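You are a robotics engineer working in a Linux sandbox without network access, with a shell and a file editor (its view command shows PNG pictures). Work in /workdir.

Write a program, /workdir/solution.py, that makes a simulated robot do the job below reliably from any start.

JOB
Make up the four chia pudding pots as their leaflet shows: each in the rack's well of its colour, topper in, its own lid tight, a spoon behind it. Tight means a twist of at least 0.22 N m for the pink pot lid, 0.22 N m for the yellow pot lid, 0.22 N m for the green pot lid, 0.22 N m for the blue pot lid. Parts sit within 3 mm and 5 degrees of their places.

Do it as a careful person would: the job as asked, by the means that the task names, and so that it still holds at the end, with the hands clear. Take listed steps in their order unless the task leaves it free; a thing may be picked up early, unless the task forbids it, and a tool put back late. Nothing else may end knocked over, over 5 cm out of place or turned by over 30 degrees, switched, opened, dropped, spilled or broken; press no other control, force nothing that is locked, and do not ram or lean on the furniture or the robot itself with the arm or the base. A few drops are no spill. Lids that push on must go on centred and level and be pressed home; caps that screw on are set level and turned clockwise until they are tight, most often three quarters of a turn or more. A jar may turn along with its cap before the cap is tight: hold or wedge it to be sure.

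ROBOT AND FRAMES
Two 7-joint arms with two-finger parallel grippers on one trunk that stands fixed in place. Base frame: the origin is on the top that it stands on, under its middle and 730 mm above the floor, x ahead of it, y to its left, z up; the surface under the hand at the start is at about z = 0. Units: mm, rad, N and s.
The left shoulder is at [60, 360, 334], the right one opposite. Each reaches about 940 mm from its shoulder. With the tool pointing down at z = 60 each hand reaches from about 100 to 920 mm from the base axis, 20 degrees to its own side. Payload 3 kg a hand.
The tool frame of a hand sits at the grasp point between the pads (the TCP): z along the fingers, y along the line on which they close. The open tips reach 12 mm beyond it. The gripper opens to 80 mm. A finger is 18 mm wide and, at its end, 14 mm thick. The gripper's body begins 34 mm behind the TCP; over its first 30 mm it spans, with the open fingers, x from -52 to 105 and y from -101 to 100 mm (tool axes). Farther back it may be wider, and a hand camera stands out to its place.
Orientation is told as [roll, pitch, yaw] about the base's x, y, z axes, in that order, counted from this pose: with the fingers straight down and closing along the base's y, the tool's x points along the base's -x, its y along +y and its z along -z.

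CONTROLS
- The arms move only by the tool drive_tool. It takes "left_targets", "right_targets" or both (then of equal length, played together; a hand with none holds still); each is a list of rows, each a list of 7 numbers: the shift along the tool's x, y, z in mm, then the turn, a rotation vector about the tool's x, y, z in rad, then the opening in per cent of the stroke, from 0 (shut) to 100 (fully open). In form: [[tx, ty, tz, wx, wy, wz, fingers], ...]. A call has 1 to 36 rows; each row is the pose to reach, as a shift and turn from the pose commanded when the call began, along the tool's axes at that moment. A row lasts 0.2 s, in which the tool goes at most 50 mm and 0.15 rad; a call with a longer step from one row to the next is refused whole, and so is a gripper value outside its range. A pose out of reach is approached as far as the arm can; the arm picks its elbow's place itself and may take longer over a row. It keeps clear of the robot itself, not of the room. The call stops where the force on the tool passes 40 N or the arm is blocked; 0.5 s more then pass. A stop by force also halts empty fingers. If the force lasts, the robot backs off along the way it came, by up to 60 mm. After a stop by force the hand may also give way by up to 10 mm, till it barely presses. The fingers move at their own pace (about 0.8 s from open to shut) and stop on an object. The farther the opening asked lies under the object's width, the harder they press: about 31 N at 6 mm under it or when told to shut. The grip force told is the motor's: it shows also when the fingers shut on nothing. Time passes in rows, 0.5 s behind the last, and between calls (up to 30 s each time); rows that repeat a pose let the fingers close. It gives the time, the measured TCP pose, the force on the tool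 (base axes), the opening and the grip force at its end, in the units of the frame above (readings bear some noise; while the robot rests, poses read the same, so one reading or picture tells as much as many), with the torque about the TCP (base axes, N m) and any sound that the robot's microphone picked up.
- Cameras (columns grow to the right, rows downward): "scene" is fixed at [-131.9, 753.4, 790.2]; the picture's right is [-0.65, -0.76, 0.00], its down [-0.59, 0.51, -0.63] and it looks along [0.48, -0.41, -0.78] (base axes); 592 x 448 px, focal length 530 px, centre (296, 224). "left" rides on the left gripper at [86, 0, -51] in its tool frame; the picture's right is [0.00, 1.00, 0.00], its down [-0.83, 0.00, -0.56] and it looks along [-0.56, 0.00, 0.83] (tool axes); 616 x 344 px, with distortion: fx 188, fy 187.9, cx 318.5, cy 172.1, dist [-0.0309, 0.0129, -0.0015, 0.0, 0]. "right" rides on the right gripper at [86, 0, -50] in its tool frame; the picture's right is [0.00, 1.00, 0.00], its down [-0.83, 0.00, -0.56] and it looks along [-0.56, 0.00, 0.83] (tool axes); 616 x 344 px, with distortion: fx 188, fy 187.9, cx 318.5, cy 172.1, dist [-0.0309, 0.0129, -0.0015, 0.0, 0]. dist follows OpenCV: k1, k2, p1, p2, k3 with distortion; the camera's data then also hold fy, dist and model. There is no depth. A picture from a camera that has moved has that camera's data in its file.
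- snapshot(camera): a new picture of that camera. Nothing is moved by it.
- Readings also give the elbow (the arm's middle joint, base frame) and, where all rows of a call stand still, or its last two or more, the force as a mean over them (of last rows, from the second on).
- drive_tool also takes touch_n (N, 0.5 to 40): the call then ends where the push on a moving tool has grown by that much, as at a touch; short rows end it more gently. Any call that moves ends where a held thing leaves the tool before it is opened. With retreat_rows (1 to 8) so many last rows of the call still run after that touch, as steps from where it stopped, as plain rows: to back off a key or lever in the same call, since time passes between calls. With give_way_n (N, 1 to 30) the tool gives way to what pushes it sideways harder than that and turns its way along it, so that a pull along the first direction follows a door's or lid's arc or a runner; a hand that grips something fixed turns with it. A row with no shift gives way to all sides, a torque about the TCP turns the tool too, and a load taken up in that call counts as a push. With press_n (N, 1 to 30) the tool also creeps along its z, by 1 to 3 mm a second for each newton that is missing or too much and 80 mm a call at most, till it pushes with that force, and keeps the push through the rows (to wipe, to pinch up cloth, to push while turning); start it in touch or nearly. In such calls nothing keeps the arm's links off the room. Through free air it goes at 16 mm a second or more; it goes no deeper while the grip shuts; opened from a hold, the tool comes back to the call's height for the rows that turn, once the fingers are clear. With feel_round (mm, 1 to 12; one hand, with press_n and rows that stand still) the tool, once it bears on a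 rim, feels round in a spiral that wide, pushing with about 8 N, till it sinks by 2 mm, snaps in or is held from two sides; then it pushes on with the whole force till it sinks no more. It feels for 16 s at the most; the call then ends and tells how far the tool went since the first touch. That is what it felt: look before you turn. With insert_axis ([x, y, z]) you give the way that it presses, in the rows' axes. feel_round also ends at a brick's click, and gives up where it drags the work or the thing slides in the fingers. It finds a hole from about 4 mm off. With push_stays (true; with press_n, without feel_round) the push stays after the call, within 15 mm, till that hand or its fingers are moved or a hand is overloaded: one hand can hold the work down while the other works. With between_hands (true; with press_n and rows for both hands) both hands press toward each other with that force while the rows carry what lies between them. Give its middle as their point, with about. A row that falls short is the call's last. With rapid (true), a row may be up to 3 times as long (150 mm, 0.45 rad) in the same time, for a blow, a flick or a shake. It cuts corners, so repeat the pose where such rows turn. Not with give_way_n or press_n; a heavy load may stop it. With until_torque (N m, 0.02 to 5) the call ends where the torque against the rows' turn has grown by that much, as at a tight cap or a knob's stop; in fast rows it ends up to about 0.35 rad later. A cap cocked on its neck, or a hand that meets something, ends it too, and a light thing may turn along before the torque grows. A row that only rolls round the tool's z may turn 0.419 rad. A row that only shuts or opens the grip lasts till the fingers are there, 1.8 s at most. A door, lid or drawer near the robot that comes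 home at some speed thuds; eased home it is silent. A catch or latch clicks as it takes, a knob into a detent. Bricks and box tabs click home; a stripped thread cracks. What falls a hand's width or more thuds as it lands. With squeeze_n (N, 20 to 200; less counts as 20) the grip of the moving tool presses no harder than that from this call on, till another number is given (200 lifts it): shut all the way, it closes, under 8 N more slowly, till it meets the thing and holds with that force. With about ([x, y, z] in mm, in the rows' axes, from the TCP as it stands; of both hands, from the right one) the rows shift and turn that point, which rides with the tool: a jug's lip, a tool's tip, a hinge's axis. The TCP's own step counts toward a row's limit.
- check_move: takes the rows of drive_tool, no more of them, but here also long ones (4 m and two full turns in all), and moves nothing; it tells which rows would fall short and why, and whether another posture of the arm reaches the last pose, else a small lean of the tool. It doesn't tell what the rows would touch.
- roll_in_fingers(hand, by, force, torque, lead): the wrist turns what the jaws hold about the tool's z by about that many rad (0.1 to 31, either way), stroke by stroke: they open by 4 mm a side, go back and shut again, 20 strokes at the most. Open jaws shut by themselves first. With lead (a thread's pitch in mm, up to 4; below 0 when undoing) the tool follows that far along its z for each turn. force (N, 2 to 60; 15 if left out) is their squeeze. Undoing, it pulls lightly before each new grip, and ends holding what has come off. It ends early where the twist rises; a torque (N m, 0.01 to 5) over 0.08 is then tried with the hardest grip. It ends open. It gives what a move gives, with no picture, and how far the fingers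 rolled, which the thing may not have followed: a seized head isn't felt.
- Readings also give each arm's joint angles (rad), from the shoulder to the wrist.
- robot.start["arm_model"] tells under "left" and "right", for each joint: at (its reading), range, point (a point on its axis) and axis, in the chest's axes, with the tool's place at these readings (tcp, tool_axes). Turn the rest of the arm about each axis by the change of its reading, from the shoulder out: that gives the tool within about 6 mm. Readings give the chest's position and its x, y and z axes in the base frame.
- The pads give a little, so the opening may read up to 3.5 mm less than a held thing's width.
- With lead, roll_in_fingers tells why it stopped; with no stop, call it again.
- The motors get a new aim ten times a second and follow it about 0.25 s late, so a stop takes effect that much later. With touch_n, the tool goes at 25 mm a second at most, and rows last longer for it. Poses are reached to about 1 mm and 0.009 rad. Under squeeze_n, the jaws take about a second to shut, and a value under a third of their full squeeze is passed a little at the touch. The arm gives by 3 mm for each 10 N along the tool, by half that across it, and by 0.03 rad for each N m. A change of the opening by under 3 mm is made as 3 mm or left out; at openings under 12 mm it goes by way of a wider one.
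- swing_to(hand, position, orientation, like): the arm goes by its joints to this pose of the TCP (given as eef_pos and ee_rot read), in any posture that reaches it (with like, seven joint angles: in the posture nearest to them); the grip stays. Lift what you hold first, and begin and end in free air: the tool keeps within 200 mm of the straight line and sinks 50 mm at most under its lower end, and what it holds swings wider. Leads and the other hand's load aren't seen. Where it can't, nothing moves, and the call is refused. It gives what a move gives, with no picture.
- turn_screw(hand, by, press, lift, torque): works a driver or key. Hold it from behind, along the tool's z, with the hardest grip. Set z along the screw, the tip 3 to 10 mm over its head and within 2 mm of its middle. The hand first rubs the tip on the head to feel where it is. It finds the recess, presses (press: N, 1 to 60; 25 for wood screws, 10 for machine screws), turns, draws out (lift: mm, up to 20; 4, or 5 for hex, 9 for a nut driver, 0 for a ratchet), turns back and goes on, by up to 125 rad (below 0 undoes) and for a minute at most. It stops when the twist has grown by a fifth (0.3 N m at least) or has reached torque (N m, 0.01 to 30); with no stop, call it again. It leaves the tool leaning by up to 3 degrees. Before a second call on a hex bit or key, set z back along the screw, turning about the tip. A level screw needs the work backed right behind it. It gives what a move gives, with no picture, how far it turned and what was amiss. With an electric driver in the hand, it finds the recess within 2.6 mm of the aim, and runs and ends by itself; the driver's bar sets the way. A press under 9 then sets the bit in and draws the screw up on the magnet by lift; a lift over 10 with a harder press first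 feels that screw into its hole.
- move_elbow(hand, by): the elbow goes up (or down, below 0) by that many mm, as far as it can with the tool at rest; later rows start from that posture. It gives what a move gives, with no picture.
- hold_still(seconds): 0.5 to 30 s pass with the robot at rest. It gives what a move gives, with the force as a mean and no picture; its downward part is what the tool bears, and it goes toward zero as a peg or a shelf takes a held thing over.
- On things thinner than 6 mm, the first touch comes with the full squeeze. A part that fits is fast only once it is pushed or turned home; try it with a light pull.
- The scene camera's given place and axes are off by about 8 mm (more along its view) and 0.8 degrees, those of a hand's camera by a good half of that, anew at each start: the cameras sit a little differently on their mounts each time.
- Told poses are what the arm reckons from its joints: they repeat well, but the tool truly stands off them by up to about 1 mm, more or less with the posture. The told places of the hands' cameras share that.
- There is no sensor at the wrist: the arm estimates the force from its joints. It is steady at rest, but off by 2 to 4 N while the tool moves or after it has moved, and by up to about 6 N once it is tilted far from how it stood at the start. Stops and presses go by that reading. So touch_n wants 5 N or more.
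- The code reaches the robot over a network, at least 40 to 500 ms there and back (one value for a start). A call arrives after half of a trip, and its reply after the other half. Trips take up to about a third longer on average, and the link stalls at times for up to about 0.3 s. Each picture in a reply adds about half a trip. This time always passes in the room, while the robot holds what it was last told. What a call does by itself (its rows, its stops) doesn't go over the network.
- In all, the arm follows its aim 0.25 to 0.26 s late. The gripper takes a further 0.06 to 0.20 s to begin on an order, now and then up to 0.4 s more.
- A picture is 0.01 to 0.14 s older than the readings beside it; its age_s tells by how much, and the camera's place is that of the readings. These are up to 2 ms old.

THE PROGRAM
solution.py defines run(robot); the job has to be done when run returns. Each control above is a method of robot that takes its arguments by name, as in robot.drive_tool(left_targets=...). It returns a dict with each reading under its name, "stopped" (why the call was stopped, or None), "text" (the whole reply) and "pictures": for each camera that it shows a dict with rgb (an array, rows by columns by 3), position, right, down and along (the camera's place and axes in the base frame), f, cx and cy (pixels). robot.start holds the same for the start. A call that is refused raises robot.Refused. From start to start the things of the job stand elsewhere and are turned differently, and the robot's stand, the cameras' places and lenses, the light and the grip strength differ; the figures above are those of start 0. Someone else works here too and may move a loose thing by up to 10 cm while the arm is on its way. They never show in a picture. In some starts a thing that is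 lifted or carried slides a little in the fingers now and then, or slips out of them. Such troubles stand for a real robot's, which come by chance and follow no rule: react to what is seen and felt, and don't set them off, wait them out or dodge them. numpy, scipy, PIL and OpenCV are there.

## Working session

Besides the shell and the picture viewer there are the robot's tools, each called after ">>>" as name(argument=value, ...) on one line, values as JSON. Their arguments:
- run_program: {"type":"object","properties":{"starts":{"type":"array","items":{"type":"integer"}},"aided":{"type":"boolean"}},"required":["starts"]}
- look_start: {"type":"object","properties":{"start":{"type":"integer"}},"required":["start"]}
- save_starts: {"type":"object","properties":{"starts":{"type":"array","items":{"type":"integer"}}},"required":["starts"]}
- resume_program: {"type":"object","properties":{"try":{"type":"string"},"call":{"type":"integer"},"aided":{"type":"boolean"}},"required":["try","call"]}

Start 0 reads:
clock: 0.0
left_eef_pos: [434.5, 394.6, 244.7]
left_ee_rot: [0.0, 0.002, -0.005]
left_ft_force: [0.0, 0.0, 0.0]
left_moment: [0.0, 0.0, 0.0]
left_grip_width: 79.9
left_grip_force: 0.0
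left_joint angles: [-0.145, -0.398, 0.056, 2.73, 0.03, 0.812, -0.119]
left_elbow: [15.0, 348.8, 657.0]
right_eef_pos: [535.8, 31.5, 347.7]
right_ee_rot: [0.0, 0.0, 0.0]
right_ft_force: [0.0, 0.0, 0.0]
right_moment: [0.0, 0.0, 0.0]
right_grip_width: 79.9
right_grip_force: 0.0
right_joint angles: [0.613, 0.195, 0.082, 1.775, -0.017, 1.171, 0.7]
right_elbow: [172.0, -272.9, 627.9]
chest position: [0.1, -0.0, 334.1]
chest axes: [[1.0, 0.0, 0.0], [0.0, 1.0, 0.0], [0.0, 0.0, 1.0]]
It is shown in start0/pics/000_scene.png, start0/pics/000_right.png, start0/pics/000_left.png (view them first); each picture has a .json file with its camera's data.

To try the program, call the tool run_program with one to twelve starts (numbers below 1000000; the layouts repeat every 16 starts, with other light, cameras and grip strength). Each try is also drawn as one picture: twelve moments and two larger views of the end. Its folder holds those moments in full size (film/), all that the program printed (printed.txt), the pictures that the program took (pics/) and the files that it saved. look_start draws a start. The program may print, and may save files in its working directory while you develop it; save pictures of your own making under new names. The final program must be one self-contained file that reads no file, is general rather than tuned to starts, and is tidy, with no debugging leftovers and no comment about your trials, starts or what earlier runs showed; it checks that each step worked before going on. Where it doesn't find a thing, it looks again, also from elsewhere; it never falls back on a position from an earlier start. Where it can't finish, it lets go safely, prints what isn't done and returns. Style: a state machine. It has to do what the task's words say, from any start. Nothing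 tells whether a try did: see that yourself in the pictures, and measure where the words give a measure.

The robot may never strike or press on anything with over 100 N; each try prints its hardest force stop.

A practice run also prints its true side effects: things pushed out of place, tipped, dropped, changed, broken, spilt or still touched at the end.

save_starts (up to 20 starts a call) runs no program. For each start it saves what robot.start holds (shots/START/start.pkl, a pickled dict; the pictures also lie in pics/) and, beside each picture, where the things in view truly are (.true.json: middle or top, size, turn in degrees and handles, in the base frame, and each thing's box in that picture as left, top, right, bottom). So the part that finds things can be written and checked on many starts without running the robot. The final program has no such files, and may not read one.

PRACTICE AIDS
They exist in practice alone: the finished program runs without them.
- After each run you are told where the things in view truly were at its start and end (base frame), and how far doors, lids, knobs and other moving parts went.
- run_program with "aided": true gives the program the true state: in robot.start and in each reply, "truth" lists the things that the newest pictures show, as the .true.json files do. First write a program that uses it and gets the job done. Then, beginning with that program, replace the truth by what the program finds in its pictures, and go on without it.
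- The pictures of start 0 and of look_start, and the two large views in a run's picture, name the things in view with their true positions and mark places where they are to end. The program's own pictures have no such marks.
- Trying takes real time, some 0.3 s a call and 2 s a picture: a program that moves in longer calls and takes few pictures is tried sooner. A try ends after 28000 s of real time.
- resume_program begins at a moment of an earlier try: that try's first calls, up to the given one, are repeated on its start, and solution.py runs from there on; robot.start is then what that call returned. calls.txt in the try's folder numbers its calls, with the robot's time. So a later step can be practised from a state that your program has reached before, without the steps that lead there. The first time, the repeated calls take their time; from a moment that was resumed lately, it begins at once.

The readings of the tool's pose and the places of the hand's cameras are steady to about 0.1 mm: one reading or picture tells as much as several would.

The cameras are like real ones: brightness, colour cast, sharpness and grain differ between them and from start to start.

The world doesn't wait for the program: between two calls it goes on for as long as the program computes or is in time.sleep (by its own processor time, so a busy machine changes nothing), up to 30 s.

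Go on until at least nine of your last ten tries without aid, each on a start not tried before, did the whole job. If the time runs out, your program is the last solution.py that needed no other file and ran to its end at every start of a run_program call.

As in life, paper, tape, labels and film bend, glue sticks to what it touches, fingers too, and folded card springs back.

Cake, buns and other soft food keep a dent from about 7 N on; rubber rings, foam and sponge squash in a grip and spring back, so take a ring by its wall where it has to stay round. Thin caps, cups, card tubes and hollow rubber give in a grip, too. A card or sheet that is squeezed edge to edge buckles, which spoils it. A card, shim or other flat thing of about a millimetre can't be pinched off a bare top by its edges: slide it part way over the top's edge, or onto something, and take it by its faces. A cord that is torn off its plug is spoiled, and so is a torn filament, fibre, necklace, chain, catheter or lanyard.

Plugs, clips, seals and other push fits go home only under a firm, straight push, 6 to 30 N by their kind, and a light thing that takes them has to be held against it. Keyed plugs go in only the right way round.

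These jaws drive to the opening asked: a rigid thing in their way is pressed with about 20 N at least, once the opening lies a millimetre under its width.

```bash
cd /workdir; ls -laR . | head -50; nproc; free -g; python3 -c "import cv2, numpy, scipy; print(cv2.__version__, numpy.__version__, scipy.__version__)"; pip list 2>/dev/null | head -100
```

```text
.:
total 16
drwxr-xr-x  4 agent agent 4096 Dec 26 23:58 .
drwxr-xr-x 22 root  root  4096 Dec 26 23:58 ..
drwxr-xr-x  2 agent agent 4096 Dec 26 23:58 pics
drwxr-xr-x  3 agent agent 4096 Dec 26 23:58 start0

./pics:
total 8
drwxr-xr-x 2 agent agent 4096 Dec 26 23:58 .
drwxr-xr-x 4 agent agent 4096 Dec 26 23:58 ..

./start0:
total 12
drwxr-xr-x 3 agent agent 4096 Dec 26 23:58 .
drwxr-xr-x 4 agent agent 4096 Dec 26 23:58 ..
drwxr-xr-x 2 agent agent 4096 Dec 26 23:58 pics

./start0/pics:
total 928
drwxr-xr-x 2 agent agent   4096 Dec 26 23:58 .
drwxr-xr-x 3 agent agent   4096 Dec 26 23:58 ..
-rw-r--r-- 1 agent agent    269 Jan  1  1970 000_left.json
-rw-r--r-- 1 agent agent 269425 Jan  1  1970 000_left.png
-rw-r--r-- 1 agent agent    262 Jan  1  1970 000_right.json
-rw-r--r-- 1 agent agent 253182 Jan  1  1970 000_right.png
-rw-r--r-- 1 agent agent    197 Jan  1  1970 000_scene.json
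-rw-r--r-- 1 agent agent 402995 Jan  1  1970 000_scene.png
2
               total        used        free      shared  buff/cache   available
Mem:               3           0           3           0           0           3
Swap:              0           0           0
4.12.0 2.3.5 1.16.1
```

View /workdir/start0/pics/000_scene.png

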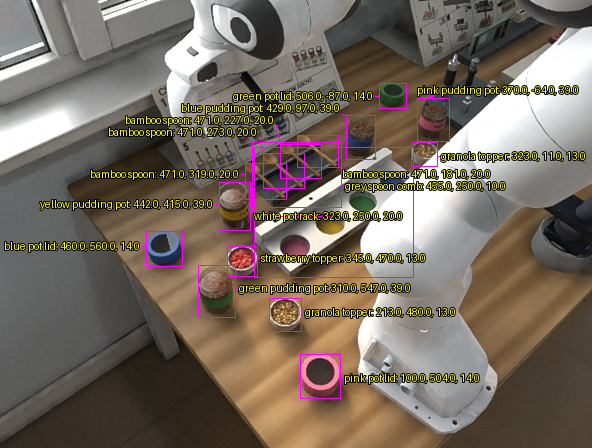

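View /workdir/start0/pics/000_right.png

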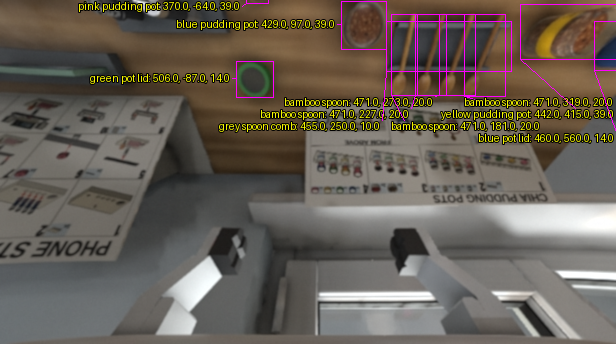

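View /workdir/start0/pics/000_left.png

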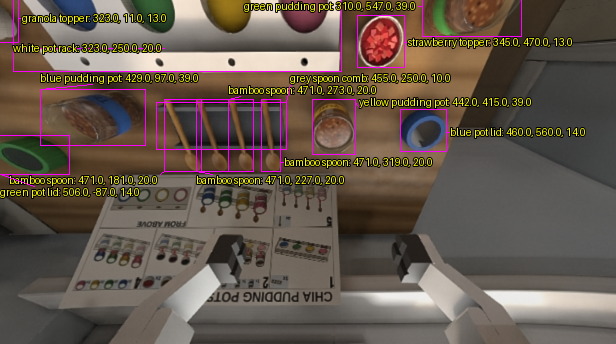

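>>> save_starts(starts=[0,1,2,3,4,5,6,7,8,9,10,11,12,13,14,15])

```text
shots/0: start.pkl, pics/000_scene.true.json, pics/000_right.true.json, pics/000_left.true.json
shots/1: start.pkl, pics/000_scene.true.json, pics/000_right.true.json, pics/000_left.true.json
shots/2: start.pkl, pics/000_scene.true.json, pics/000_right.true.json, pics/000_left.true.json
shots/3: start.pkl, pics/000_scene.true.json, pics/000_right.true.json, pics/000_left.true.json
shots/4: start.pkl, pics/000_scene.true.json, pics/000_right.true.json, pics/000_left.true.json
shots/5: start.pkl, pics/000_scene.true.json, pics/000_right.true.json, pics/000_left.true.json
shots/6: start.pkl, pics/000_scene.true.json, pics/000_right.true.json, pics/000_left.true.json
shots/7: start.pkl, pics/000_scene.true.json, pics/000_right.true.json, pics/000_left.true.json
shots/8: start.pkl, pics/000_scene.true.json, pics/000_right.true.json, pics/000_left.true.json
shots/9: start.pkl, pics/000_scene.true.json, pics/000_right.true.json, pics/000_left.true.json
shots/10: start.pkl, pics/000_scene.true.json, pics/000_right.true.json, pics/000_left.true.json
shots/11: start.pkl, pics/000_scene.true.json, pics/000_right.true.json, pics/000_left.true.json
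shots/12: start.pkl, pics/000_scene.true.json, pics/000_right.true.json, pics/000_left.true.json
shots/13: start.pkl, pics/000_scene.true.json, pics/000_right.true.json, pics/000_left.true.json
shots/14: start.pkl, pics/000_scene.true.json, pics/000_right.true.json, pics/000_left.true.json
shots/15: start.pkl, pics/000_scene.true.json, pics/000_right.true.json, pics/000_left.true.json
```

```bash
cd /workdir; cat start0/pics/*.json; ls -R shots | head -40; cat shots/0/pics/*.true.json
```

```text
{"position": [348.7, 394.8, 296.5], "right": [0.0059, 1.0, 0.0006], "down": [0.8282, -0.0052, 0.5605], "along": [0.5605, -0.0029, -0.8282], "f": 188.0, "cx": 318.5, "cy": 172.1, "fy": 187.9, "dist": [-0.0309, 0.0129, -0.0015, 0.0, 0], "model": "radial", "age_s": 0.019}{"position": [448.2, 32.2, 398.0], "right": [0.0007, 1.0, 0.0], "down": [0.827, -0.0006, 0.5622], "along": [0.5622, -0.0003, -0.827], "f": 188.0, "cx": 318.5, "cy": 172.1, "fy": 187.9, "dist": [-0.0309, 0.0129, -0.0015, 0.0, 0], "model": "radial", "age_s": 0.02}{"position": [-131.9, 753.4, 790.2], "right": [-0.6513, -0.7589, 0.0], "down": [-0.5894, 0.5059, -0.6298], "along": [0.4779, -0.4102, -0.7768], "f": 529.7, "cx": 296.0, "cy": 224.0, "age_s": 0.062}shots:
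0
1
10
11
12
13
14
15
2
3
4
5
6
7
8
9

shots/0:
pics
start.pkl

shots/0/pics:
000_left.json
000_left.png
000_left.true.json
000_right.json
000_right.png
000_right.true.json
000_scene.json
000_scene.png
000_scene.true.json

shots/1:
pics
start.pkl

shots/1/pics:
000_left.json
000_left.png
{"time_s": 0.0, "things": [{"name": "white pot rack", "centre": [323.0, 250.0, 20.0], "size": [340.0, 102.0, 40.0], "yaw": -90.0, "tilt": 0, "foot_top_z": [0.0, 40.0], "box": [13, -13, 341, 71]}, {"name": "pink pudding pot", "centre": [370.0, -64.0, 39.0], "size": [54.0, 54.0, 78.0], "yaw": -104.0, "tilt": 0, "foot_top_z": [0.0, 78.0]}, {"name": "bamboo spoon", "centre": [471.0, 319.0, 20.0], "size": [23.0, 7.0, 119.0], "yaw": 90.0, "tilt": 90, "foot_top_z": [16.0, 23.0], "box": [261, 99, 280, 171]}, {"name": "yellow pudding pot", "centre": [442.0, 415.0, 39.0], "size": [54.0, 54.0, 78.0], "yaw": -78.0, "tilt": 0, "foot_top_z": [0.0, 78.0], "box": [312, 99, 355, 154]}, {"name": "granola topper", "centre": [213.0, 480.0, 13.0], "size": [52.0, 52.0, 26.0], "yaw": -117.0, "tilt": 0, "foot_top_z": [0.0, 26.0]}, {"name": "bamboo spoon", "centre": [471.0, 273.0, 20.0], "size": [23.0, 7.0, 119.0], "yaw": 90.0, "tilt": 90, "foot_top_z": [16.0, 23.0], "box": [228, 99, 253, 171]}, {"name": "green pudding pot", "centre": [310.0, 547.0, 39.0], "size": [54.0, 54.0, 78.0], "yaw": 106.0, "tilt": 0, "foot_top_z": [0.0, 78.0], "box": [422, -4, 521, 36]}, {"name": "strawberry topper", "centre": [345.0, 470.0, 13.0], "size": [52.0, 52.0, 26.0], "yaw": -93.0, "tilt": 0, "foot_top_z": [0.0, 26.0], "box": [357, 15, 404, 67]}, {"name": "bamboo spoon", "centre": [471.0, 227.0, 20.0], "size": [23.0, 7.0, 119.0], "yaw": 90.0, "tilt": 90, "foot_top_z": [16.0, 23.0], "box": [196, 99, 228, 171]}, {"name": "blue pudding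 pot", "centre": [429.0, 97.0, 39.0], "size": [54.0, 54.0, 78.0], "yaw": -107.0, "tilt": 0, "foot_top_z": [0.0, 78.0], "box": [40, 89, 145, 145]}, {"name": "granola topper", "centre": [323.0, 11.0, 13.0], "size": [52.0, 52.0, 26.0], "yaw": -89.0, "tilt": 0, "foot_top_z": [0.0, 26.0], "box": [-15, -6, 18, 42]}, {"name": "bamboo spoon", "centre": [471.0, 181.0, 20.0], "size": [23.0, 7.0, 119.0], "yaw": 90.0, "tilt": 90, "foot_top_z": [16.0, 23.0], "box": [164, 99, 201, 171]}, {"name": "pink pot lid", "centre": [100.0, 504.0, 14.0], "size": [59.0, 59.0, 28.0], "yaw": -139.0, "tilt": 0, "foot_top_z": [0.0, 28.0]}, {"name": "green pot lid", "centre": [506.0, -87.0, 14.0], "size": [59.0, 59.0, 28.0], "yaw": 72.0, "tilt": 0, "foot_top_z": [0.0, 28.0], "box": [-1, 135, 69, 174]}, {"name": "blue pot lid", "centre": [460.0, 560.0, 14.0], "size": [59.0, 59.0, 28.0], "yaw": -71.0, "tilt": 0, "foot_top_z": [0.0, 28.0], "box": [400, 109, 446, 151]}, {"name": "grey spoon comb", "centre": [455.0, 250.0, 10.0], "size": [180.0, 72.0, 20.0], "yaw": -90.0, "tilt": 0, "foot_top_z": [0.0, 20.0], "box": [156, 102, 286, 149]}]}{"time_s": 0.0, "things": [{"name": "white pot rack", "centre": [323.0, 250.0, 20.0], "size": [340.0, 102.0, 40.0], "yaw": -90.0, "tilt": 0, "foot_top_z": [0.0, 40.0]}, {"name": "pink pudding pot", "centre": [370.0, -64.0, 39.0], "size": [54.0, 54.0, 78.0], "yaw": -104.0, "tilt": 0, "foot_top_z": [0.0, 78.0], "box": [246, -2, 268, 3]}, {"name": "bamboo spoon", "centre": [471.0, 319.0, 20.0], "size": [23.0, 7.0, 119.0], "yaw": 90.0, "tilt": 90, "foot_top_z": [16.0, 23.0], "box": [464, 14, 505, 96]}, {"name": "yellow pudding pot", "centre": [442.0, 415.0, 39.0], "size": [54.0, 54.0, 78.0], "yaw": -78.0, "tilt": 0, "foot_top_z": [0.0, 78.0], "box": [520, 4, 631, 59]}, {"name":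 "granola topper", "centre": [213.0, 480.0, 13.0], "size": [52.0, 52.0, 26.0], "yaw": -117.0, "tilt": 0, "foot_top_z": [0.0, 26.0]}, {"name": "bamboo spoon", "centre": [471.0, 273.0, 20.0], "size": [23.0, 7.0, 119.0], "yaw": 90.0, "tilt": 90, "foot_top_z": [16.0, 23.0], "box": [439, 14, 475, 95]}, {"name": "green pudding pot", "centre": [310.0, 547.0, 39.0], "size": [54.0, 54.0, 78.0], "yaw": 106.0, "tilt": 0, "foot_top_z": [0.0, 78.0]}, {"name": "strawberry topper", "centre": [345.0, 470.0, 13.0], "size": [52.0, 52.0, 26.0], "yaw": -93.0, "tilt": 0, "foot_top_z": [0.0, 26.0]}, {"name": "bamboo spoon", "centre": [471.0, 227.0, 20.0], "size": [23.0, 7.0, 119.0], "yaw": 90.0, "tilt": 90, "foot_top_z": [16.0, 23.0], "box": [415, 14, 446, 95]}, {"name": "blue pudding pot", "centre": [429.0, 97.0, 39.0], "size": [54.0, 54.0, 78.0], "yaw": -107.0, "tilt": 0, "foot_top_z": [0.0, 78.0], "box": [341, 1, 386, 49]}, {"name": "granola topper", "centre": [323.0, 11.0, 13.0], "size": [52.0, 52.0, 26.0], "yaw": -89.0, "tilt": 0, "foot_top_z": [0.0, 26.0]}, {"name": "bamboo spoon", "centre": [471.0, 181.0, 20.0], "size": [23.0, 7.0, 119.0], "yaw": 90.0, "tilt": 90, "foot_top_z": [16.0, 23.0], "box": [391, 14, 417, 95]}, {"name": "pink pot lid", "centre": [100.0, 504.0, 14.0], "size": [59.0, 59.0, 28.0], "yaw": -139.0, "tilt": 0, "foot_top_z": [0.0, 28.0]}, {"name": "green pot lid", "centre": [506.0, -87.0, 14.0], "size": [59.0, 59.0, 28.0], "yaw": 72.0, "tilt": 0, "foot_top_z": [0.0, 28.0], "box": [236, 61, 273, 97]}, {"name": "blue pot lid", "centre": [460.0, 560.0, 14.0], "size": [59.0, 59.0, 28.0], "yaw": -71.0, "tilt": 0, "foot_top_z": [0.0, 28.0], "box": [594, 21, 648, 70]}, {"name": "grey spoon comb", "centre": [455.0, 250.0, 10.0], "size": [180.0, 72.0, 20.0], "yaw": -90.0, "tilt":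 0, "foot_top_z": [0.0, 20.0], "box": [386, 21, 511, 71]}]}{"time_s": 0.0, "things": [{"name": "white pot rack", "centre": [323.0, 250.0, 20.0], "size": [340.0, 102.0, 40.0], "yaw": -90.0, "tilt": 0, "foot_top_z": [0.0, 40.0], "box": [254, 147, 413, 277]}, {"name": "pink pudding pot", "centre": [370.0, -64.0, 39.0], "size": [54.0, 54.0, 78.0], "yaw": -104.0, "tilt": 0, "foot_top_z": [0.0, 78.0], "box": [417, 98, 449, 141]}, {"name": "bamboo spoon", "centre": [471.0, 319.0, 20.0], "size": [23.0, 7.0, 119.0], "yaw": 90.0, "tilt": 90, "foot_top_z": [16.0, 23.0], "box": [245, 163, 286, 199]}, {"name": "yellow pudding pot", "centre": [442.0, 415.0, 39.0], "size": [54.0, 54.0, 78.0], "yaw": -78.0, "tilt": 0, "foot_top_z": [0.0, 78.0], "box": [219, 182, 250, 230]}, {"name": "granola topper", "centre": [213.0, 480.0, 13.0], "size": [52.0, 52.0, 26.0], "yaw": -117.0, "tilt": 0, "foot_top_z": [0.0, 26.0], "box": [269, 298, 301, 331]}, {"name": "bamboo spoon", "centre": [471.0, 273.0, 20.0], "size": [23.0, 7.0, 119.0], "yaw": 90.0, "tilt": 90, "foot_top_z": [16.0, 23.0], "box": [263, 153, 304, 188]}, {"name": "green pudding pot", "centre": [310.0, 547.0, 39.0], "size": [54.0, 54.0, 78.0], "yaw": 106.0, "tilt": 0, "foot_top_z": [0.0, 78.0], "box": [198, 265, 235, 317]}, {"name": "strawberry topper", "centre": [345.0, 470.0, 13.0], "size": [52.0, 52.0, 26.0], "yaw": -93.0, "tilt": 0, "foot_top_z": [0.0, 26.0], "box": [227, 246, 257, 276]}, {"name": "bamboo spoon", "centre": [471.0, 227.0, 20.0], "size": [23.0, 7.0, 119.0], "yaw": 90.0, "tilt": 90, "foot_top_z": [16.0, 23.0], "box": [280, 144, 321, 178]}, {"name": "blue pudding pot", "centre": [429.0, 97.0, 39.0], "size": [54.0, 54.0, 78.0], "yaw": -107.0, "tilt": 0, "foot_top_z": [0.0, 78.0], "box": [346, 115, 375, 159]}, {"name": "granola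 topper", "centre": [323.0, 11.0, 13.0], "size": [52.0, 52.0, 26.0], "yaw": -89.0, "tilt": 0, "foot_top_z": [0.0, 26.0], "box": [411, 142, 437, 166]}, {"name": "bamboo spoon", "centre": [471.0, 181.0, 20.0], "size": [23.0, 7.0, 119.0], "yaw": 90.0, "tilt": 90, "foot_top_z": [16.0, 23.0], "box": [297, 135, 338, 167]}, {"name": "pink pot lid", "centre": [100.0, 504.0, 14.0], "size": [59.0, 59.0, 28.0], "yaw": -139.0, "tilt": 0, "foot_top_z": [0.0, 28.0], "box": [300, 354, 340, 398]}, {"name": "green pot lid", "centre": [506.0, -87.0, 14.0], "size": [59.0, 59.0, 28.0], "yaw": 72.0, "tilt": 0, "foot_top_z": [0.0, 28.0], "box": [379, 83, 406, 108]}, {"name": "blue pot lid", "centre": [460.0, 560.0, 14.0], "size": [59.0, 59.0, 28.0], "yaw": -71.0, "tilt": 0, "foot_top_z": [0.0, 28.0], "box": [146, 231, 182, 266]}, {"name": "grey spoon comb", "centre": [455.0, 250.0, 10.0], "size": [180.0, 72.0, 20.0], "yaw": -90.0, "tilt": 0, "foot_top_z": [0.0, 20.0], "box": [252, 142, 341, 207]}]}
```

```bash
cd /workdir; cat > mont.py <<'E'
import sys, cv2, numpy as np
def mont(files, out, cols=4, scale=1.0):
    ims=[cv2.imread(f) for f in files]
    h=max(i.shape[0] for i in ims); w=max(i.shape[1] for i in ims)
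    rows=(len(ims)+cols-1)//cols
    M=np.zeros((rows*h,cols*w,3),np.uint8)
    for k,i in enumerate(ims):
        M[(k//cols)*h:(k//cols)*h+i.shape[0],(k%cols)*w:(k%cols)*w+i.shape[1]]=i
    if scale!=1: M=cv2.resize(M,None,fx=scale,fy=scale,interpolation=cv2.INTER_CUBIC if scale>1 else cv2.INTER_AREA)
    cv2.imwrite(out,M)
if __name__=='__main__':
    mont(sys.argv[4:],sys.argv[1],int(sys.argv[2]),float(sys.argv[3]))
E
mkdir -p v
python3 mont.py v/a.png 3 1 shots/{0,1,2,3,4,5,6,7,8}/pics/000_scene.png
python3 mont.py v/b.png 3 1 shots/{9,10,11,12,13,14,15}/pics/000_scene.png
python3 - <<'E'
import json,pickle
for s in range(16):
    T={}
    L=[]
    for c in ['scene','left','right']:
        for t in json.load(open(f'shots/{s}/pics/000_{c}.true.json'))['things']:
            k=(t['name'],tuple(t['centre']))
            if k not in T: T[k]=t
    st=pickle.load(open(f'shots/{s}/start.pkl','rb'))
    print('==',s, st['left_eef_pos'], st['right_eef_pos'], st['pictures']['scene']['position'])
    for k,t in sorted(T.items()):
        print('  ',t['name'],t['centre'],t['yaw'],t['size'], t.get('handles',''))
    if s==0:
        print(st.keys()); print(st['text']); print(st['arm_model'])
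E
```

```text
== 0 [434.5, 394.6, 244.7] [535.8, 31.5, 347.7] [-131.9  753.4  790.2]
   bamboo spoon [471.0, 181.0, 20.0] 90.0 [23.0, 7.0, 119.0] 
   bamboo spoon [471.0, 227.0, 20.0] 90.0 [23.0, 7.0, 119.0] 
   bamboo spoon [471.0, 273.0, 20.0] 90.0 [23.0, 7.0, 119.0] 
   bamboo spoon [471.0, 319.0, 20.0] 90.0 [23.0, 7.0, 119.0] 
   blue pot lid [460.0, 560.0, 14.0] -71.0 [59.0, 59.0, 28.0] 
   blue pudding pot [429.0, 97.0, 39.0] -107.0 [54.0, 54.0, 78.0] 
   granola topper [213.0, 480.0, 13.0] -117.0 [52.0, 52.0, 26.0] 
   granola topper [323.0, 11.0, 13.0] -89.0 [52.0, 52.0, 26.0] 
   green pot lid [506.0, -87.0, 14.0] 72.0 [59.0, 59.0, 28.0] 
   green pudding pot [310.0, 547.0, 39.0] 106.0 [54.0, 54.0, 78.0] 
   grey spoon comb [455.0, 250.0, 10.0] -90.0 [180.0, 72.0, 20.0] 
   pink pot lid [100.0, 504.0, 14.0] -139.0 [59.0, 59.0, 28.0] 
   pink pudding pot [370.0, -64.0, 39.0] -104.0 [54.0, 54.0, 78.0] 
   strawberry topper [345.0, 470.0, 13.0] -93.0 [52.0, 52.0, 26.0] 
   white pot rack [323.0, 250.0, 20.0] -90.0 [340.0, 102.0, 40.0] 
   yellow pudding pot [442.0, 415.0, 39.0] -78.0 [54.0, 54.0, 78.0] 
dict_keys(['stopped', 'text', 'clock', 'left_eef_pos', 'left_ee_rot', 'left_ft_force', 'left_moment', 'left_grip_width', 'left_grip_force', 'left_joint angles', 'left_elbow', 'right_eef_pos', 'right_ee_rot', 'right_ft_force', 'right_moment', 'right_grip_width', 'right_grip_force', 'right_joint angles', 'right_elbow', 'chest position', 'chest axes', 'pictures', 'arm_model'])
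clock: 0.0
left_eef_pos: [434.5, 394.6, 244.7]
left_ee_rot: [0.0, 0.002, -0.005]
left_ft_force: [0.0, 0.0, 0.0]
left_moment: [0.0, 0.0, 0.0]
left_grip_width: 79.9
left_grip_force: 0.0
left_joint angles: [-0.145, -0.398, 0.056, 2.73, 0.03, 0.812, -0.119]
left_elbow: [15.0, 348.8, 657.0]
right_eef_pos: [535.8, 31.5, 347.7]
right_ee_rot: [0.0, 0.0, 0.0]
right_ft_force: [0.0, 0.0, 0.0]
right_moment: [0.0, 0.0, 0.0]
right_grip_width: 79.9
right_grip_force: 0.0
right_joint angles: [0.613, 0.195, 0.082, 1.775, -0.017, 1.171, 0.7]
right_elbow: [172.0, -272.9, 627.9]
chest position: [0.1, -0.0, 334.1]
chest axes: [[1.0, 0.0, 0.0], [0.0, 1.0, 0.0], [0.0, 0.0, 1.0]]
{'left': {'at': [-0.14556, -0.39811, 0.05585, 2.72987, 0.02915, 0.8121, -0.11921], 'range': [[-2.86234, 2.86234], [-1.72788, 1.72788], [-2.86234, 2.86234], [0.10472, 3.03687], [-2.86234, 2.86234], [-0.57596, 3.12414], [-3.64774, 2.07694]], 'point': [[60.0, 360.0, 0.0], [60.0, 360.0, 0.0], [-61.2, 342.2, 291.3], [14.6, 348.7, 323.3], [347.6, 384.6, 118.1], [347.6, 384.6, 118.1], [434.7, 394.6, 10.9]], 'axis': [[0.0, 0.0, -1.0], [-0.1451, 0.9894, 0.0], [0.3836, 0.0562, -0.9218], [-0.094, 0.9953, 0.0216], [-0.7193, -0.0829, 0.6898], [-0.1139, 0.9935, 0.0006], [0.0025, -0.0003, 1.0]], 'slides': [False, False, False, False, False, False, False], 'tcp': [434.5, 394.7, -89.1], 'tool_axes': [[-1.0, 0.005, 0.0025], [0.005, 1.0, 0.0003], [-0.0025, 0.0003, -1.0]]}, 'right': {'at': [0.61313, 0.19618, 0.08203, 1.77448, -0.01745, 1.17199, 0.70058], 'range': [[-2.86234, 2.86234], [-1.72788, 1.72788], [-2.86234, 2.86234], [0.10472, 3.03687], [-2.86234, 2.86234], [-0.57596, 3.12414], [-3.64774, 2.07694]], 'point': [[60.0, -360.0, 0.0], [60.0, -360.0, 0.0], [110.4, -324.5, 310.0], [172.5, -272.6, 293.9], [468.4, -25.0, 220.7], [468.4, -25.0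, 220.7], [535.7, 31.6, 113.6]], 'axis': [[0.0, 0.0, 1.0], [-0.5754, 0.8179, 0.0], [0.1595, 0.1122, 0.9808], [-0.6392, 0.7689, 0.016], [0.7045, 0.5938, -0.3887], [-0.6445, 0.7646, -0.0001], [-0.0002, -0.0003, -1.0]], 'slides': [False, False, False, False, False, False, False], 'tcp': [535.7, 31.6, 13.6], 'tool_axes': [[-1.0, 0.0002, 0.0002], [0.0002, 1.0, -0.0003], [-0.0002, -0.0003, -1.0]]}}
== 1 [498.1, 391.0, 298.0] [676.4, -115.8, 327.0] [-74.4 758.4 664.3]
   bamboo spoon [463.0, 45.0, 20.0] 89.0 [23.0, 7.0, 119.0] 
   bamboo spoon [464.0, 91.0, 20.0] 89.0 [23.0, 7.0, 119.0] 
   bamboo spoon [465.0, 137.0, 20.0] 89.0 [23.0, 7.0, 119.0] 
   bamboo spoon [466.0, 183.0, 20.0] 89.0 [23.0, 7.0, 119.0] 
   blue pot lid [554.0, 466.0, 14.0] -102.0 [59.0, 59.0, 28.0] 
   blue pudding pot [478.0, -68.0, 39.0] -109.0 [54.0, 54.0, 78.0] 
   granola topper [195.0, 371.0, 13.0] -103.0 [52.0, 52.0, 26.0] 
   granola topper [347.0, -84.0, 13.0] -163.0 [52.0, 52.0, 26.0] 
   green pot lid [470.0, -173.0, 14.0] 0.0 [59.0, 59.0, 28.0] 
   green pudding pot [377.0, 461.0, 39.0] -89.0 [54.0, 54.0, 78.0] 
   pink pot lid [198.0, 465.0, 14.0] -78.0 [59.0, 59.0, 28.0] 
   pink pudding pot [390.0, -167.0, 39.0] -106.0 [54.0, 54.0, 78.0] 
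   pudding leaflet [629.0, 150.0, 89.0] -90.0 [420.0, 163.0, 178.0] 
   strawberry topper [227.0, 295.0, 13.0] -85.0 [52.0, 52.0, 26.0] 
   white pot rack [334.0, 148.0, 20.0] -90.0 [340.0, 102.0, 40.0] 
   yellow pudding pot [449.0, 326.0, 39.0] -119.0 [54.0, 54.0, 78.0] 
== 2 [477.5, 203.7, 327.7] [637.5, -197.5, 299.6] [ -261.7 -1325.7   811.6]
   bamboo spoon [421.0, -19.0, 20.0] 90.0 [23.0, 7.0, 119.0] 
   bamboo spoon [421.0, 27.0, 20.0] 90.0 [23.0, 7.0, 119.0] 
   bamboo spoon [421.0, 73.0, 20.0] 90.0 [23.0, 7.0, 119.0] 
   bamboo spoon [421.0, 119.0, 20.0] 90.0 [23.0, 7.0, 119.0] 
   blue pot lid [431.0, 360.0, 14.0] -31.0 [59.0, 59.0, 28.0] 
   blue pudding pot [436.0, -142.0, 39.0] -96.0 [54.0, 54.0, 78.0] 
   granola topper [345.0, -196.0, 13.0] -92.0 [52.0, 52.0, 26.0] 
   green pot lid [458.0, -279.0, 14.0] -88.0 [59.0, 59.0, 28.0] 
   grey spoon comb [405.0, 50.0, 10.0] -90.0 [180.0, 72.0, 20.0] 
   pink pot lid [161.0, 250.0, 14.0] -168.0 [59.0, 59.0, 28.0] 
   pink pudding pot [300.0, -273.0, 39.0] -83.0 [54.0, 54.0, 78.0] 
   pudding leaflet [583.0, 11.0, 89.0] -90.0 [420.0, 163.0, 178.0] 
   strawberry topper [151.0, 137.0, 13.0] -80.0 [52.0, 52.0, 26.0] 
   white pot rack [272.0, 51.0, 20.0] -89.0 [340.0, 102.0, 40.0] 
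   yellow pot lid [199.0, -205.0, 14.0] -123.0 [59.0, 59.0, 28.0] 
   yellow pudding pot [399.0, 185.0, 39.0] -94.0 [54.0, 54.0, 78.0] 
== 3 [520.2, 310.2, 277.9] [548.0, -75.8, 350.8] [ -39.7 1091.5  927.7]
   bamboo spoon [456.0, 38.0, 20.0] 89.0 [23.0, 7.0, 119.0] 
   bamboo spoon [456.0, 84.0, 20.0] 89.0 [23.0, 7.0, 119.0] 
   bamboo spoon [457.0, 130.0, 20.0] 89.0 [23.0, 7.0, 119.0] 
   bamboo spoon [457.0, 176.0, 20.0] 89.0 [23.0, 7.0, 119.0] 
   blue pot lid [445.0, 406.0, 14.0] -114.0 [59.0, 59.0, 28.0] 
   blue pudding pot [460.0, -54.0, 39.0] -94.0 [54.0, 54.0, 78.0] 
   granola topper [164.0, 242.0, 13.0] -110.0 [52.0, 52.0, 26.0] 
   granola topper [384.0, -67.0, 13.0] -101.0 [52.0, 52.0, 26.0] 
   green pot lid [514.0, -184.0, 14.0] -111.0 [59.0, 59.0, 28.0] 
   green pudding pot [326.0, 476.0, 39.0] 101.0 [54.0, 54.0, 78.0] 
   pink pot lid [193.0, 431.0, 14.0] -27.0 [59.0, 59.0, 28.0] 
   pink pudding pot [320.0, -150.0, 39.0] -79.0 [54.0, 54.0, 78.0] 
   strawberry topper [201.0, 332.0, 13.0] -74.0 [52.0, 52.0, 26.0] 
   white pot rack [323.0, 150.0, 20.0] -90.0 [340.0, 102.0, 40.0] 
   yellow pot lid [230.0, -91.0, 14.0] -54.0 [59.0, 59.0, 28.0] 
   yellow pudding pot [478.0, 306.0, 39.0] -102.0 [54.0, 54.0, 78.0] 
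== 4 [400.6, 540.2, 297.8] [541.0, 66.4, 305.7] [  96.8 1072.4  598.2]
   bamboo spoon [460.0, 412.0, 20.0] 92.0 [23.0, 7.0, 119.0] 
   bamboo spoon [461.0, 366.0, 20.0] 92.0 [23.0, 7.0, 119.0] 
   bamboo spoon [463.0, 320.0, 20.0] 92.0 [23.0, 7.0, 119.0] 
   bamboo spoon [464.0, 274.0, 20.0] 92.0 [23.0, 7.0, 119.0] 
   blue pudding pot [444.0, 184.0, 39.0] -60.0 [54.0, 54.0, 78.0] 
   granola topper [128.0, 526.0, 13.0] -92.0 [52.0, 52.0, 26.0] 
   granola topper [353.0, 135.0, 13.0] -93.0 [52.0, 52.0, 26.0] 
   green pot lid [499.0, 51.0, 14.0] -70.0 [59.0, 59.0, 28.0] 
   green pudding pot [341.0, 666.0, 39.0] -91.0 [54.0, 54.0, 78.0] 
   pink pot lid [152.0, 626.0, 14.0] -82.0 [59.0, 59.0, 28.0] 
   pink pudding pot [392.0, 34.0, 39.0] -29.0 [54.0, 54.0, 78.0] 
   strawberry topper [108.0, 161.0, 13.0] 166.0 [52.0, 52.0, 26.0] 
   strawberry topper [363.0, 590.0, 13.0] -66.0 [52.0, 52.0, 26.0] 
   white pot rack [323.0, 350.0, 20.0] -90.0 [340.0, 102.0, 40.0] 
   yellow pot lid [185.0, 243.0, 14.0] -100.0 [59.0, 59.0, 28.0] 
   yellow pudding pot [484.0, 493.0, 39.0] -86.0 [54.0, 54.0, 78.0] 
== 5 [586.3, 300.4, 325.6] [509.8, -193.7, 337.1] [-155.1  112.2 1339.5]
   bamboo spoon [450.0, -13.0, 20.0] 83.0 [23.0, 7.0, 119.0] 
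   bamboo spoon [456.0, 33.0, 20.0] 83.0 [23.0, 7.0, 119.0] 
   bamboo spoon [461.0, 79.0, 20.0] 83.0 [23.0, 7.0, 119.0] 
   bamboo spoon [467.0, 124.0, 20.0] 83.0 [23.0, 7.0, 119.0] 
   blue pudding pot [424.0, -115.0, 39.0] -67.0 [54.0, 54.0, 78.0] 
   granola topper [186.0, 226.0, 13.0] -123.0 [52.0, 52.0, 26.0] 
   granola topper [330.0, -174.0, 13.0] -86.0 [52.0, 52.0, 26.0] 
   green pot lid [552.0, -267.0, 14.0] -115.0 [59.0, 59.0, 28.0] 
   green pudding pot [347.0, 357.0, 39.0] -94.0 [54.0, 54.0, 78.0] 
   pink pot lid [233.0, 368.0, 14.0] -80.0 [59.0, 59.0, 28.0] 
   pink pudding pot [360.0, -259.0, 39.0] -105.0 [54.0, 54.0, 78.0] 
   strawberry topper [154.0, -242.0, 13.0] -107.0 [52.0, 52.0, 26.0] 
   strawberry topper [325.0, 285.0, 13.0] -90.0 [52.0, 52.0, 26.0] 
   white pot rack [323.0, 50.0, 20.0] -90.0 [340.0, 102.0, 40.0] 
   yellow pot lid [219.0, -96.0, 14.0] -97.0 [59.0, 59.0, 28.0] 
   yellow pudding pot [494.0, 216.0, 39.0] -113.0 [54.0, 54.0, 78.0] 
== 6 [511.4, 416.4, 258.7] [536.3, -133.0, 337.8] [108.7 878.7 621.9]
   bamboo spoon [467.0, 66.0, 20.0] 88.0 [23.0, 7.0, 119.0] 
   bamboo spoon [469.0, 112.0, 20.0] 88.0 [23.0, 7.0, 119.0] 
   bamboo spoon [471.0, 158.0, 20.0] 88.0 [23.0, 7.0, 119.0] 
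   bamboo spoon [473.0, 204.0, 20.0] 88.0 [23.0, 7.0, 119.0] 
   blue pudding pot [501.0, -45.0, 39.0] -92.0 [54.0, 54.0, 78.0] 
   granola topper [181.0, 267.0, 13.0] -94.0 [52.0, 52.0, 26.0] 
   granola topper [330.0, -73.0, 13.0] -92.0 [52.0, 52.0, 26.0] 
   green pot lid [477.0, -152.0, 14.0] -85.0 [59.0, 59.0, 28.0] 
   green pudding pot [393.0, 454.0, 39.0] -62.0 [54.0, 54.0, 78.0] 
   pink pot lid [212.0, 469.0, 14.0] -92.0 [59.0, 59.0, 28.0] 
   pink pudding pot [346.0, -153.0, 39.0] -79.0 [54.0, 54.0, 78.0] 
   strawberry topper [169.0, -140.0, 13.0] 91.0 [52.0, 52.0, 26.0] 
   strawberry topper [313.0, 403.0, 13.0] -90.0 [52.0, 52.0, 26.0] 
   white pot rack [314.0, 152.0, 20.0] -91.0 [340.0, 102.0, 40.0] 
   yellow pot lid [164.0, -46.0, 14.0] -73.0 [59.0, 59.0, 28.0] 
   yellow pudding pot [491.0, 304.0, 39.0] -74.0 [54.0, 54.0, 78.0] 
== 7 [491.3, 279.2, 331.8] [573.0, -360.3, 240.5] [-189.5  928.1  964.9]
   bamboo spoon [414.0, 53.0, 20.0] 87.0 [23.0, 7.0, 119.0] 
   bamboo spoon [416.0, 99.0, 20.0] 87.0 [23.0, 7.0, 119.0] 
   bamboo spoon [419.0, 145.0, 20.0] 87.0 [23.0, 7.0, 119.0] 
   bamboo spoon [421.0, 191.0, 20.0] 87.0 [23.0, 7.0, 119.0] 
   blue pot lid [506.0, 378.0, 14.0] -68.0 [59.0, 59.0, 28.0] 
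   blue pudding pot [436.0, -60.0, 39.0] -120.0 [54.0, 54.0, 78.0] 
   granola topper [72.0, 212.0, 13.0] -61.0 [52.0, 52.0, 26.0] 
   granola topper [313.0, -120.0, 13.0] -86.0 [52.0, 52.0, 26.0] 
   green pot lid [473.0, -194.0, 14.0] -71.0 [59.0, 59.0, 28.0] 
   green pudding pot [306.0, 407.0, 39.0] -61.0 [54.0, 54.0, 78.0] 
   pink pot lid [180.0, 381.0, 14.0] -90.0 [59.0, 59.0, 28.0] 
   silver pole [363.0, -310.0, 80.0] -90.0 [22.0, 22.0, 119.0] 
   strawberry topper [89.0, -203.0, 13.0] -65.0 [52.0, 52.0, 26.0] 
   white pot rack [273.0, 100.0, 20.0] -90.0 [340.0, 102.0, 40.0] 
   yellow pot lid [106.0, -8.0, 14.0] -90.0 [59.0, 59.0, 28.0] 
   yellow pudding pot [407.0, 286.0, 39.0] -120.0 [54.0, 54.0, 78.0] 
== 8 [488.7, 461.9, 337.1] [569.8, -26.6, 268.2] [ 117.  1021.7  630.7]
   bamboo spoon [462.0, 175.0, 20.0] 89.0 [23.0, 7.0, 119.0] 
   bamboo spoon [463.0, 221.0, 20.0] 89.0 [23.0, 7.0, 119.0] 
   bamboo spoon [463.0, 267.0, 20.0] 89.0 [23.0, 7.0, 119.0] 
   bamboo spoon [464.0, 313.0, 20.0] 89.0 [23.0, 7.0, 119.0] 
   blue pudding pot [453.0, 60.0, 39.0] -117.0 [54.0, 54.0, 78.0] 
   granola topper [209.0, 349.0, 13.0] -27.0 [52.0, 52.0, 26.0] 
   granola topper [365.0, 27.0, 13.0] -86.0 [52.0, 52.0, 26.0] 
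   green pot lid [548.0, -56.0, 14.0] -83.0 [59.0, 59.0, 28.0] 
   green pudding pot [427.0, 444.0, 39.0] -93.0 [54.0, 54.0, 78.0] 
   pink pot lid [99.0, 513.0, 14.0] 67.0 [59.0, 59.0, 28.0] 
   pink pudding pot [333.0, -55.0, 39.0] -93.0 [54.0, 54.0, 78.0] 
   strawberry topper [139.0, -22.0, 13.0] -114.0 [52.0, 52.0, 26.0] 
   strawberry topper [343.0, 480.0, 13.0] -103.0 [52.0, 52.0, 26.0] 
   white pot rack [323.0, 250.0, 20.0] -90.0 [340.0, 102.0, 40.0] 
   yellow pot lid [195.0, 131.0, 14.0] -103.0 [59.0, 59.0, 28.0] 
   yellow pudding pot [499.0, 389.0, 39.0] -93.0 [54.0, 54.0, 78.0] 
== 9 [346.7, 504.1, 323.4] [558.3, 37.8, 296.3] [-356.  1058.4  982.5]
   bamboo spoon [467.0, 273.0, 20.0] 90.0 [23.0, 7.0, 119.0] 
   bamboo spoon [467.0, 319.0, 20.0] 90.0 [23.0, 7.0, 119.0] 
   bamboo spoon [467.0, 365.0, 20.0] 90.0 [23.0, 7.0, 119.0] 
   bamboo spoon [467.0, 411.0, 20.0] 90.0 [23.0, 7.0, 119.0] 
   blue pudding pot [492.0, 148.0, 39.0] -75.0 [54.0, 54.0, 78.0] 
   granola topper [161.0, 510.0, 13.0] -113.0 [52.0, 52.0, 26.0] 
   granola topper [332.0, 136.0, 13.0] -86.0 [52.0, 52.0, 26.0] 
   green pot lid [555.0, 43.0, 14.0] -69.0 [59.0, 59.0, 28.0] 
   green pudding pot [327.0, 662.0, 39.0] -92.0 [54.0, 54.0, 78.0] 
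   pink pot lid [176.0, 628.0, 14.0] 97.0 [59.0, 59.0, 28.0] 
   pink pudding pot [393.0, 56.0, 39.0] -93.0 [54.0, 54.0, 78.0] 
   strawberry topper [95.0, 103.0, 13.0] -115.0 [52.0, 52.0, 26.0] 
   strawberry topper [321.0, 572.0, 13.0] -73.0 [52.0, 52.0, 26.0] 
   white pot rack [323.0, 350.0, 20.0] -90.0 [340.0, 102.0, 40.0] 
   yellow pot lid [184.0, 216.0, 14.0] -72.0 [59.0, 59.0, 28.0] 
   yellow pudding pot [473.0, 572.0, 39.0] -122.0 [54.0, 54.0, 78.0] 
== 10 [421.0, 506.9, 301.3] [557.2, 53.0, 340.0] [ 108.4 -178.7  886. ]
   bamboo spoon [460.0, 288.0, 20.0] 86.0 [23.0, 7.0, 119.0] 
   bamboo spoon [463.0, 334.0, 20.0] 86.0 [23.0, 7.0, 119.0] 
   bamboo spoon [465.0, 379.0, 20.0] 86.0 [23.0, 7.0, 119.0] 
   bamboo spoon [468.0, 425.0, 20.0] 86.0 [23.0, 7.0, 119.0] 
   blue pot lid [468.0, 659.0, 14.0] 104.0 [59.0, 59.0, 28.0] 
   blue pudding pot [462.0, 134.0, 39.0] -60.0 [54.0, 54.0, 78.0] 
   granola topper [174.0, 485.0, 13.0] -77.0 [52.0, 52.0, 26.0] 
   granola topper [361.0, 118.0, 13.0] -88.0 [52.0, 52.0, 26.0] 
   green pot lid [554.0, 29.0, 14.0] -93.0 [59.0, 59.0, 28.0] 
   green pudding pot [365.0, 651.0, 39.0] -70.0 [54.0, 54.0, 78.0] 
   pink pudding pot [345.0, 40.0, 39.0] -95.0 [54.0, 54.0, 78.0] 
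   strawberry topper [141.0, 47.0, 13.0] 139.0 [52.0, 52.0, 26.0] 
   strawberry topper [232.0, 578.0, 13.0] -88.0 [52.0, 52.0, 26.0] 
   white pot rack [323.0, 350.0, 20.0] -90.0 [340.0, 102.0, 40.0] 
   yellow pot lid [127.0, 205.0, 14.0] -118.0 [59.0, 59.0, 28.0] 
   yellow pudding pot [500.0, 568.0, 39.0] -99.0 [54.0, 54.0, 78.0] 
== 11 [568.6, 256.3, 265.3] [585.8, -238.5, 255.2] [147.6 760.3 608.6]
   bamboo spoon [452.0, 131.0, 20.0] 91.0 [23.0, 7.0, 119.0] 
   bamboo spoon [453.0, 85.0, 20.0] 91.0 [23.0, 7.0, 119.0] 
   bamboo spoon [454.0, -7.0, 20.0] 91.0 [23.0, 7.0, 119.0] 
   bamboo spoon [454.0, 39.0, 20.0] 91.0 [23.0, 7.0, 119.0] 
   blue pudding pot [441.0, -111.0, 39.0] -83.0 [54.0, 54.0, 78.0] 
   granola topper [214.0, 127.0, 13.0] -107.0 [52.0, 52.0, 26.0] 
   granola topper [336.0, -167.0, 13.0] -87.0 [52.0, 52.0, 26.0] 
   green pot lid [482.0, -194.0, 14.0] -88.0 [59.0, 59.0, 28.0] 
   green pudding pot [306.0, 354.0, 39.0] 125.0 [54.0, 54.0, 78.0] 
   pink pot lid [180.0, 259.0, 14.0] 25.0 [59.0, 59.0, 28.0] 
   pink pudding pot [399.0, -269.0, 39.0] -103.0 [54.0, 54.0, 78.0] 
   strawberry topper [299.0, -242.0, 13.0] -85.0 [52.0, 52.0, 26.0] 
   strawberry topper [370.0, 268.0, 13.0] -77.0 [52.0, 52.0, 26.0] 
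   white pot rack [323.0, 50.0, 20.0] -90.0 [340.0, 102.0, 40.0] 
   yellow pot lid [185.0, -93.0, 14.0] -70.0 [59.0, 59.0, 28.0] 
   yellow pudding pot [483.0, 208.0, 39.0] -77.0 [54.0, 54.0, 78.0] 
== 12 [513.8, 222.7, 260.5] [582.5, -256.0, 349.1] [ 99.5 644.6 777.7]
   bamboo spoon [471.0, -19.0, 20.0] 90.0 [23.0, 7.0, 119.0] 
   bamboo spoon [471.0, 27.0, 20.0] 90.0 [23.0, 7.0, 119.0] 
   bamboo spoon [471.0, 73.0, 20.0] 90.0 [23.0, 7.0, 119.0] 
   bamboo spoon [471.0, 119.0, 20.0] 90.0 [23.0, 7.0, 119.0] 
   blue pudding pot [462.0, -135.0, 39.0] -97.0 [54.0, 54.0, 78.0] 
   granola topper [184.0, 194.0, 13.0] -105.0 [52.0, 52.0, 26.0] 
   granola topper [319.0, -165.0, 13.0] -95.0 [52.0, 52.0, 26.0] 
   green pot lid [504.0, -256.0, 14.0] -96.0 [59.0, 59.0, 28.0] 
   green pudding pot [347.0, 352.0, 39.0] -102.0 [54.0, 54.0, 78.0] 
   pink pot lid [193.0, 352.0, 14.0] -54.0 [59.0, 59.0, 28.0] 
   pink pudding pot [381.0, -257.0, 39.0] -86.0 [54.0, 54.0, 78.0] 
   strawberry topper [133.0, -224.0, 13.0] -61.0 [52.0, 52.0, 26.0] 
   strawberry topper [329.0, 271.0, 13.0] -79.0 [52.0, 52.0, 26.0] 
   white pot rack [336.0, 51.0, 20.0] -90.0 [340.0, 102.0, 40.0] 
   yellow pot lid [206.0, -96.0, 14.0] 174.0 [59.0, 59.0, 28.0] 
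   yellow pudding pot [483.0, 253.0, 39.0] -95.0 [54.0, 54.0, 78.0] 
== 13 [341.3, 501.5, 295.6] [484.1, 35.2, 321.5] [-262.2 -494.5  879.2]
   bamboo spoon [471.0, 281.0, 20.0] 90.0 [23.0, 7.0, 119.0] 
   bamboo spoon [471.0, 327.0, 20.0] 90.0 [23.0, 7.0, 119.0] 
   bamboo spoon [471.0, 373.0, 20.0] 90.0 [23.0, 7.0, 119.0] 
   bamboo spoon [471.0, 419.0, 20.0] 90.0 [23.0, 7.0, 119.0] 
   blue pot lid [544.0, 618.0, 14.0] -95.0 [59.0, 59.0, 28.0] 
   blue pudding pot [488.0, 185.0, 39.0] -116.0 [54.0, 54.0, 78.0] 
   granola topper [397.0, 117.0, 13.0] -175.0 [52.0, 52.0, 26.0] 
   green pot lid [498.0, 11.0, 14.0] 98.0 [59.0, 59.0, 28.0] 
   green pudding pot [366.0, 673.0, 39.0] -68.0 [54.0, 54.0, 78.0] 
   pink pot lid [218.0, 541.0, 14.0] -28.0 [59.0, 59.0, 28.0] 
   pink pudding pot [330.0, 36.0, 39.0] -97.0 [54.0, 54.0, 78.0] 
   strawberry topper [119.0, 66.0, 13.0] -91.0 [52.0, 52.0, 26.0] 
   strawberry topper [363.0, 576.0, 13.0] 120.0 [52.0, 52.0, 26.0] 
   white pot rack [334.0, 347.0, 20.0] -90.0 [340.0, 102.0, 40.0] 
   yellow pot lid [185.0, 162.0, 14.0] -79.0 [59.0, 59.0, 28.0] 
   yellow pudding pot [457.0, 559.0, 39.0] -106.0 [54.0, 54.0, 78.0] 
== 14 [425.6, 512.7, 317.2] [546.2, 105.2, 295.3] [ -4.2 959.2 741.7]
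   bamboo spoon [456.0, 421.0, 20.0] 91.0 [23.0, 7.0, 119.0] 
   bamboo spoon [457.0, 375.0, 20.0] 91.0 [23.0, 7.0, 119.0] 
   bamboo spoon [458.0, 329.0, 20.0] 91.0 [23.0, 7.0, 119.0] 
   bamboo spoon [459.0, 283.0, 20.0] 91.0 [23.0, 7.0, 119.0] 
   blue pudding pot [457.0, 195.0, 39.0] -102.0 [54.0, 54.0, 78.0] 
   granola topper [180.0, 489.0, 13.0] -67.0 [52.0, 52.0, 26.0] 
   granola topper [330.0, 110.0, 13.0] -73.0 [52.0, 52.0, 26.0] 
   green pot lid [524.0, 76.0, 14.0] -30.0 [59.0, 59.0, 28.0] 
   green pudding pot [368.0, 661.0, 39.0] -68.0 [54.0, 54.0, 78.0] 
   pink pot lid [141.0, 664.0, 14.0] -64.0 [59.0, 59.0, 28.0] 
   pink pudding pot [331.0, 32.0, 39.0] -91.0 [54.0, 54.0, 78.0] 
   strawberry topper [149.0, 45.0, 13.0] -81.0 [52.0, 52.0, 26.0] 
   strawberry topper [209.0, 572.0, 13.0] -88.0 [52.0, 52.0, 26.0] 
   white pot rack [323.0, 350.0, 20.0] -90.0 [340.0, 102.0, 40.0] 
   yellow pot lid [137.0, 176.0, 14.0] -104.0 [59.0, 59.0, 28.0] 
   yellow pudding pot [465.0, 571.0, 39.0] -64.0 [54.0, 54.0, 78.0] 
== 15 [640.1, 253.0, 317.6] [585.2, -243.9, 276.6] [-93.4   8.7 883.3]
   bamboo spoon [432.0, 17.0, 20.0] 77.0 [23.0, 7.0, 119.0] 
   bamboo spoon [442.0, 62.0, 20.0] 77.0 [23.0, 7.0, 119.0] 
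   bamboo spoon [453.0, 107.0, 20.0] 77.0 [23.0, 7.0, 119.0] 
   bamboo spoon [463.0, 152.0, 20.0] 77.0 [23.0, 7.0, 119.0] 
   blue pudding pot [443.0, -121.0, 39.0] -94.0 [54.0, 54.0, 78.0] 
   granola topper [134.0, 144.0, 13.0] -55.0 [52.0, 52.0, 26.0] 
   granola topper [343.0, -172.0, 13.0] 108.0 [52.0, 52.0, 26.0] 
   green pot lid [505.0, -279.0, 14.0] -67.0 [59.0, 59.0, 28.0] 
   green pudding pot [324.0, 363.0, 39.0] -69.0 [54.0, 54.0, 78.0] 
   pink pot lid [220.0, 345.0, 14.0] -96.0 [59.0, 59.0, 28.0] 
   pink pudding pot [325.0, -255.0, 39.0] -90.0 [54.0, 54.0, 78.0] 
   strawberry topper [177.0, -263.0, 13.0] 40.0 [52.0, 52.0, 26.0] 
   strawberry topper [327.0, 276.0, 13.0] -109.0 [52.0, 52.0, 26.0] 
   white pot rack [300.0, 50.0, 20.0] -89.0 [340.0, 102.0, 40.0] 
   yellow pot lid [185.0, -146.0, 14.0] -118.0 [59.0, 59.0, 28.0] 
   yellow pudding pot [415.0, 266.0, 39.0] -102.0 [54.0, 54.0, 78.0] 
```

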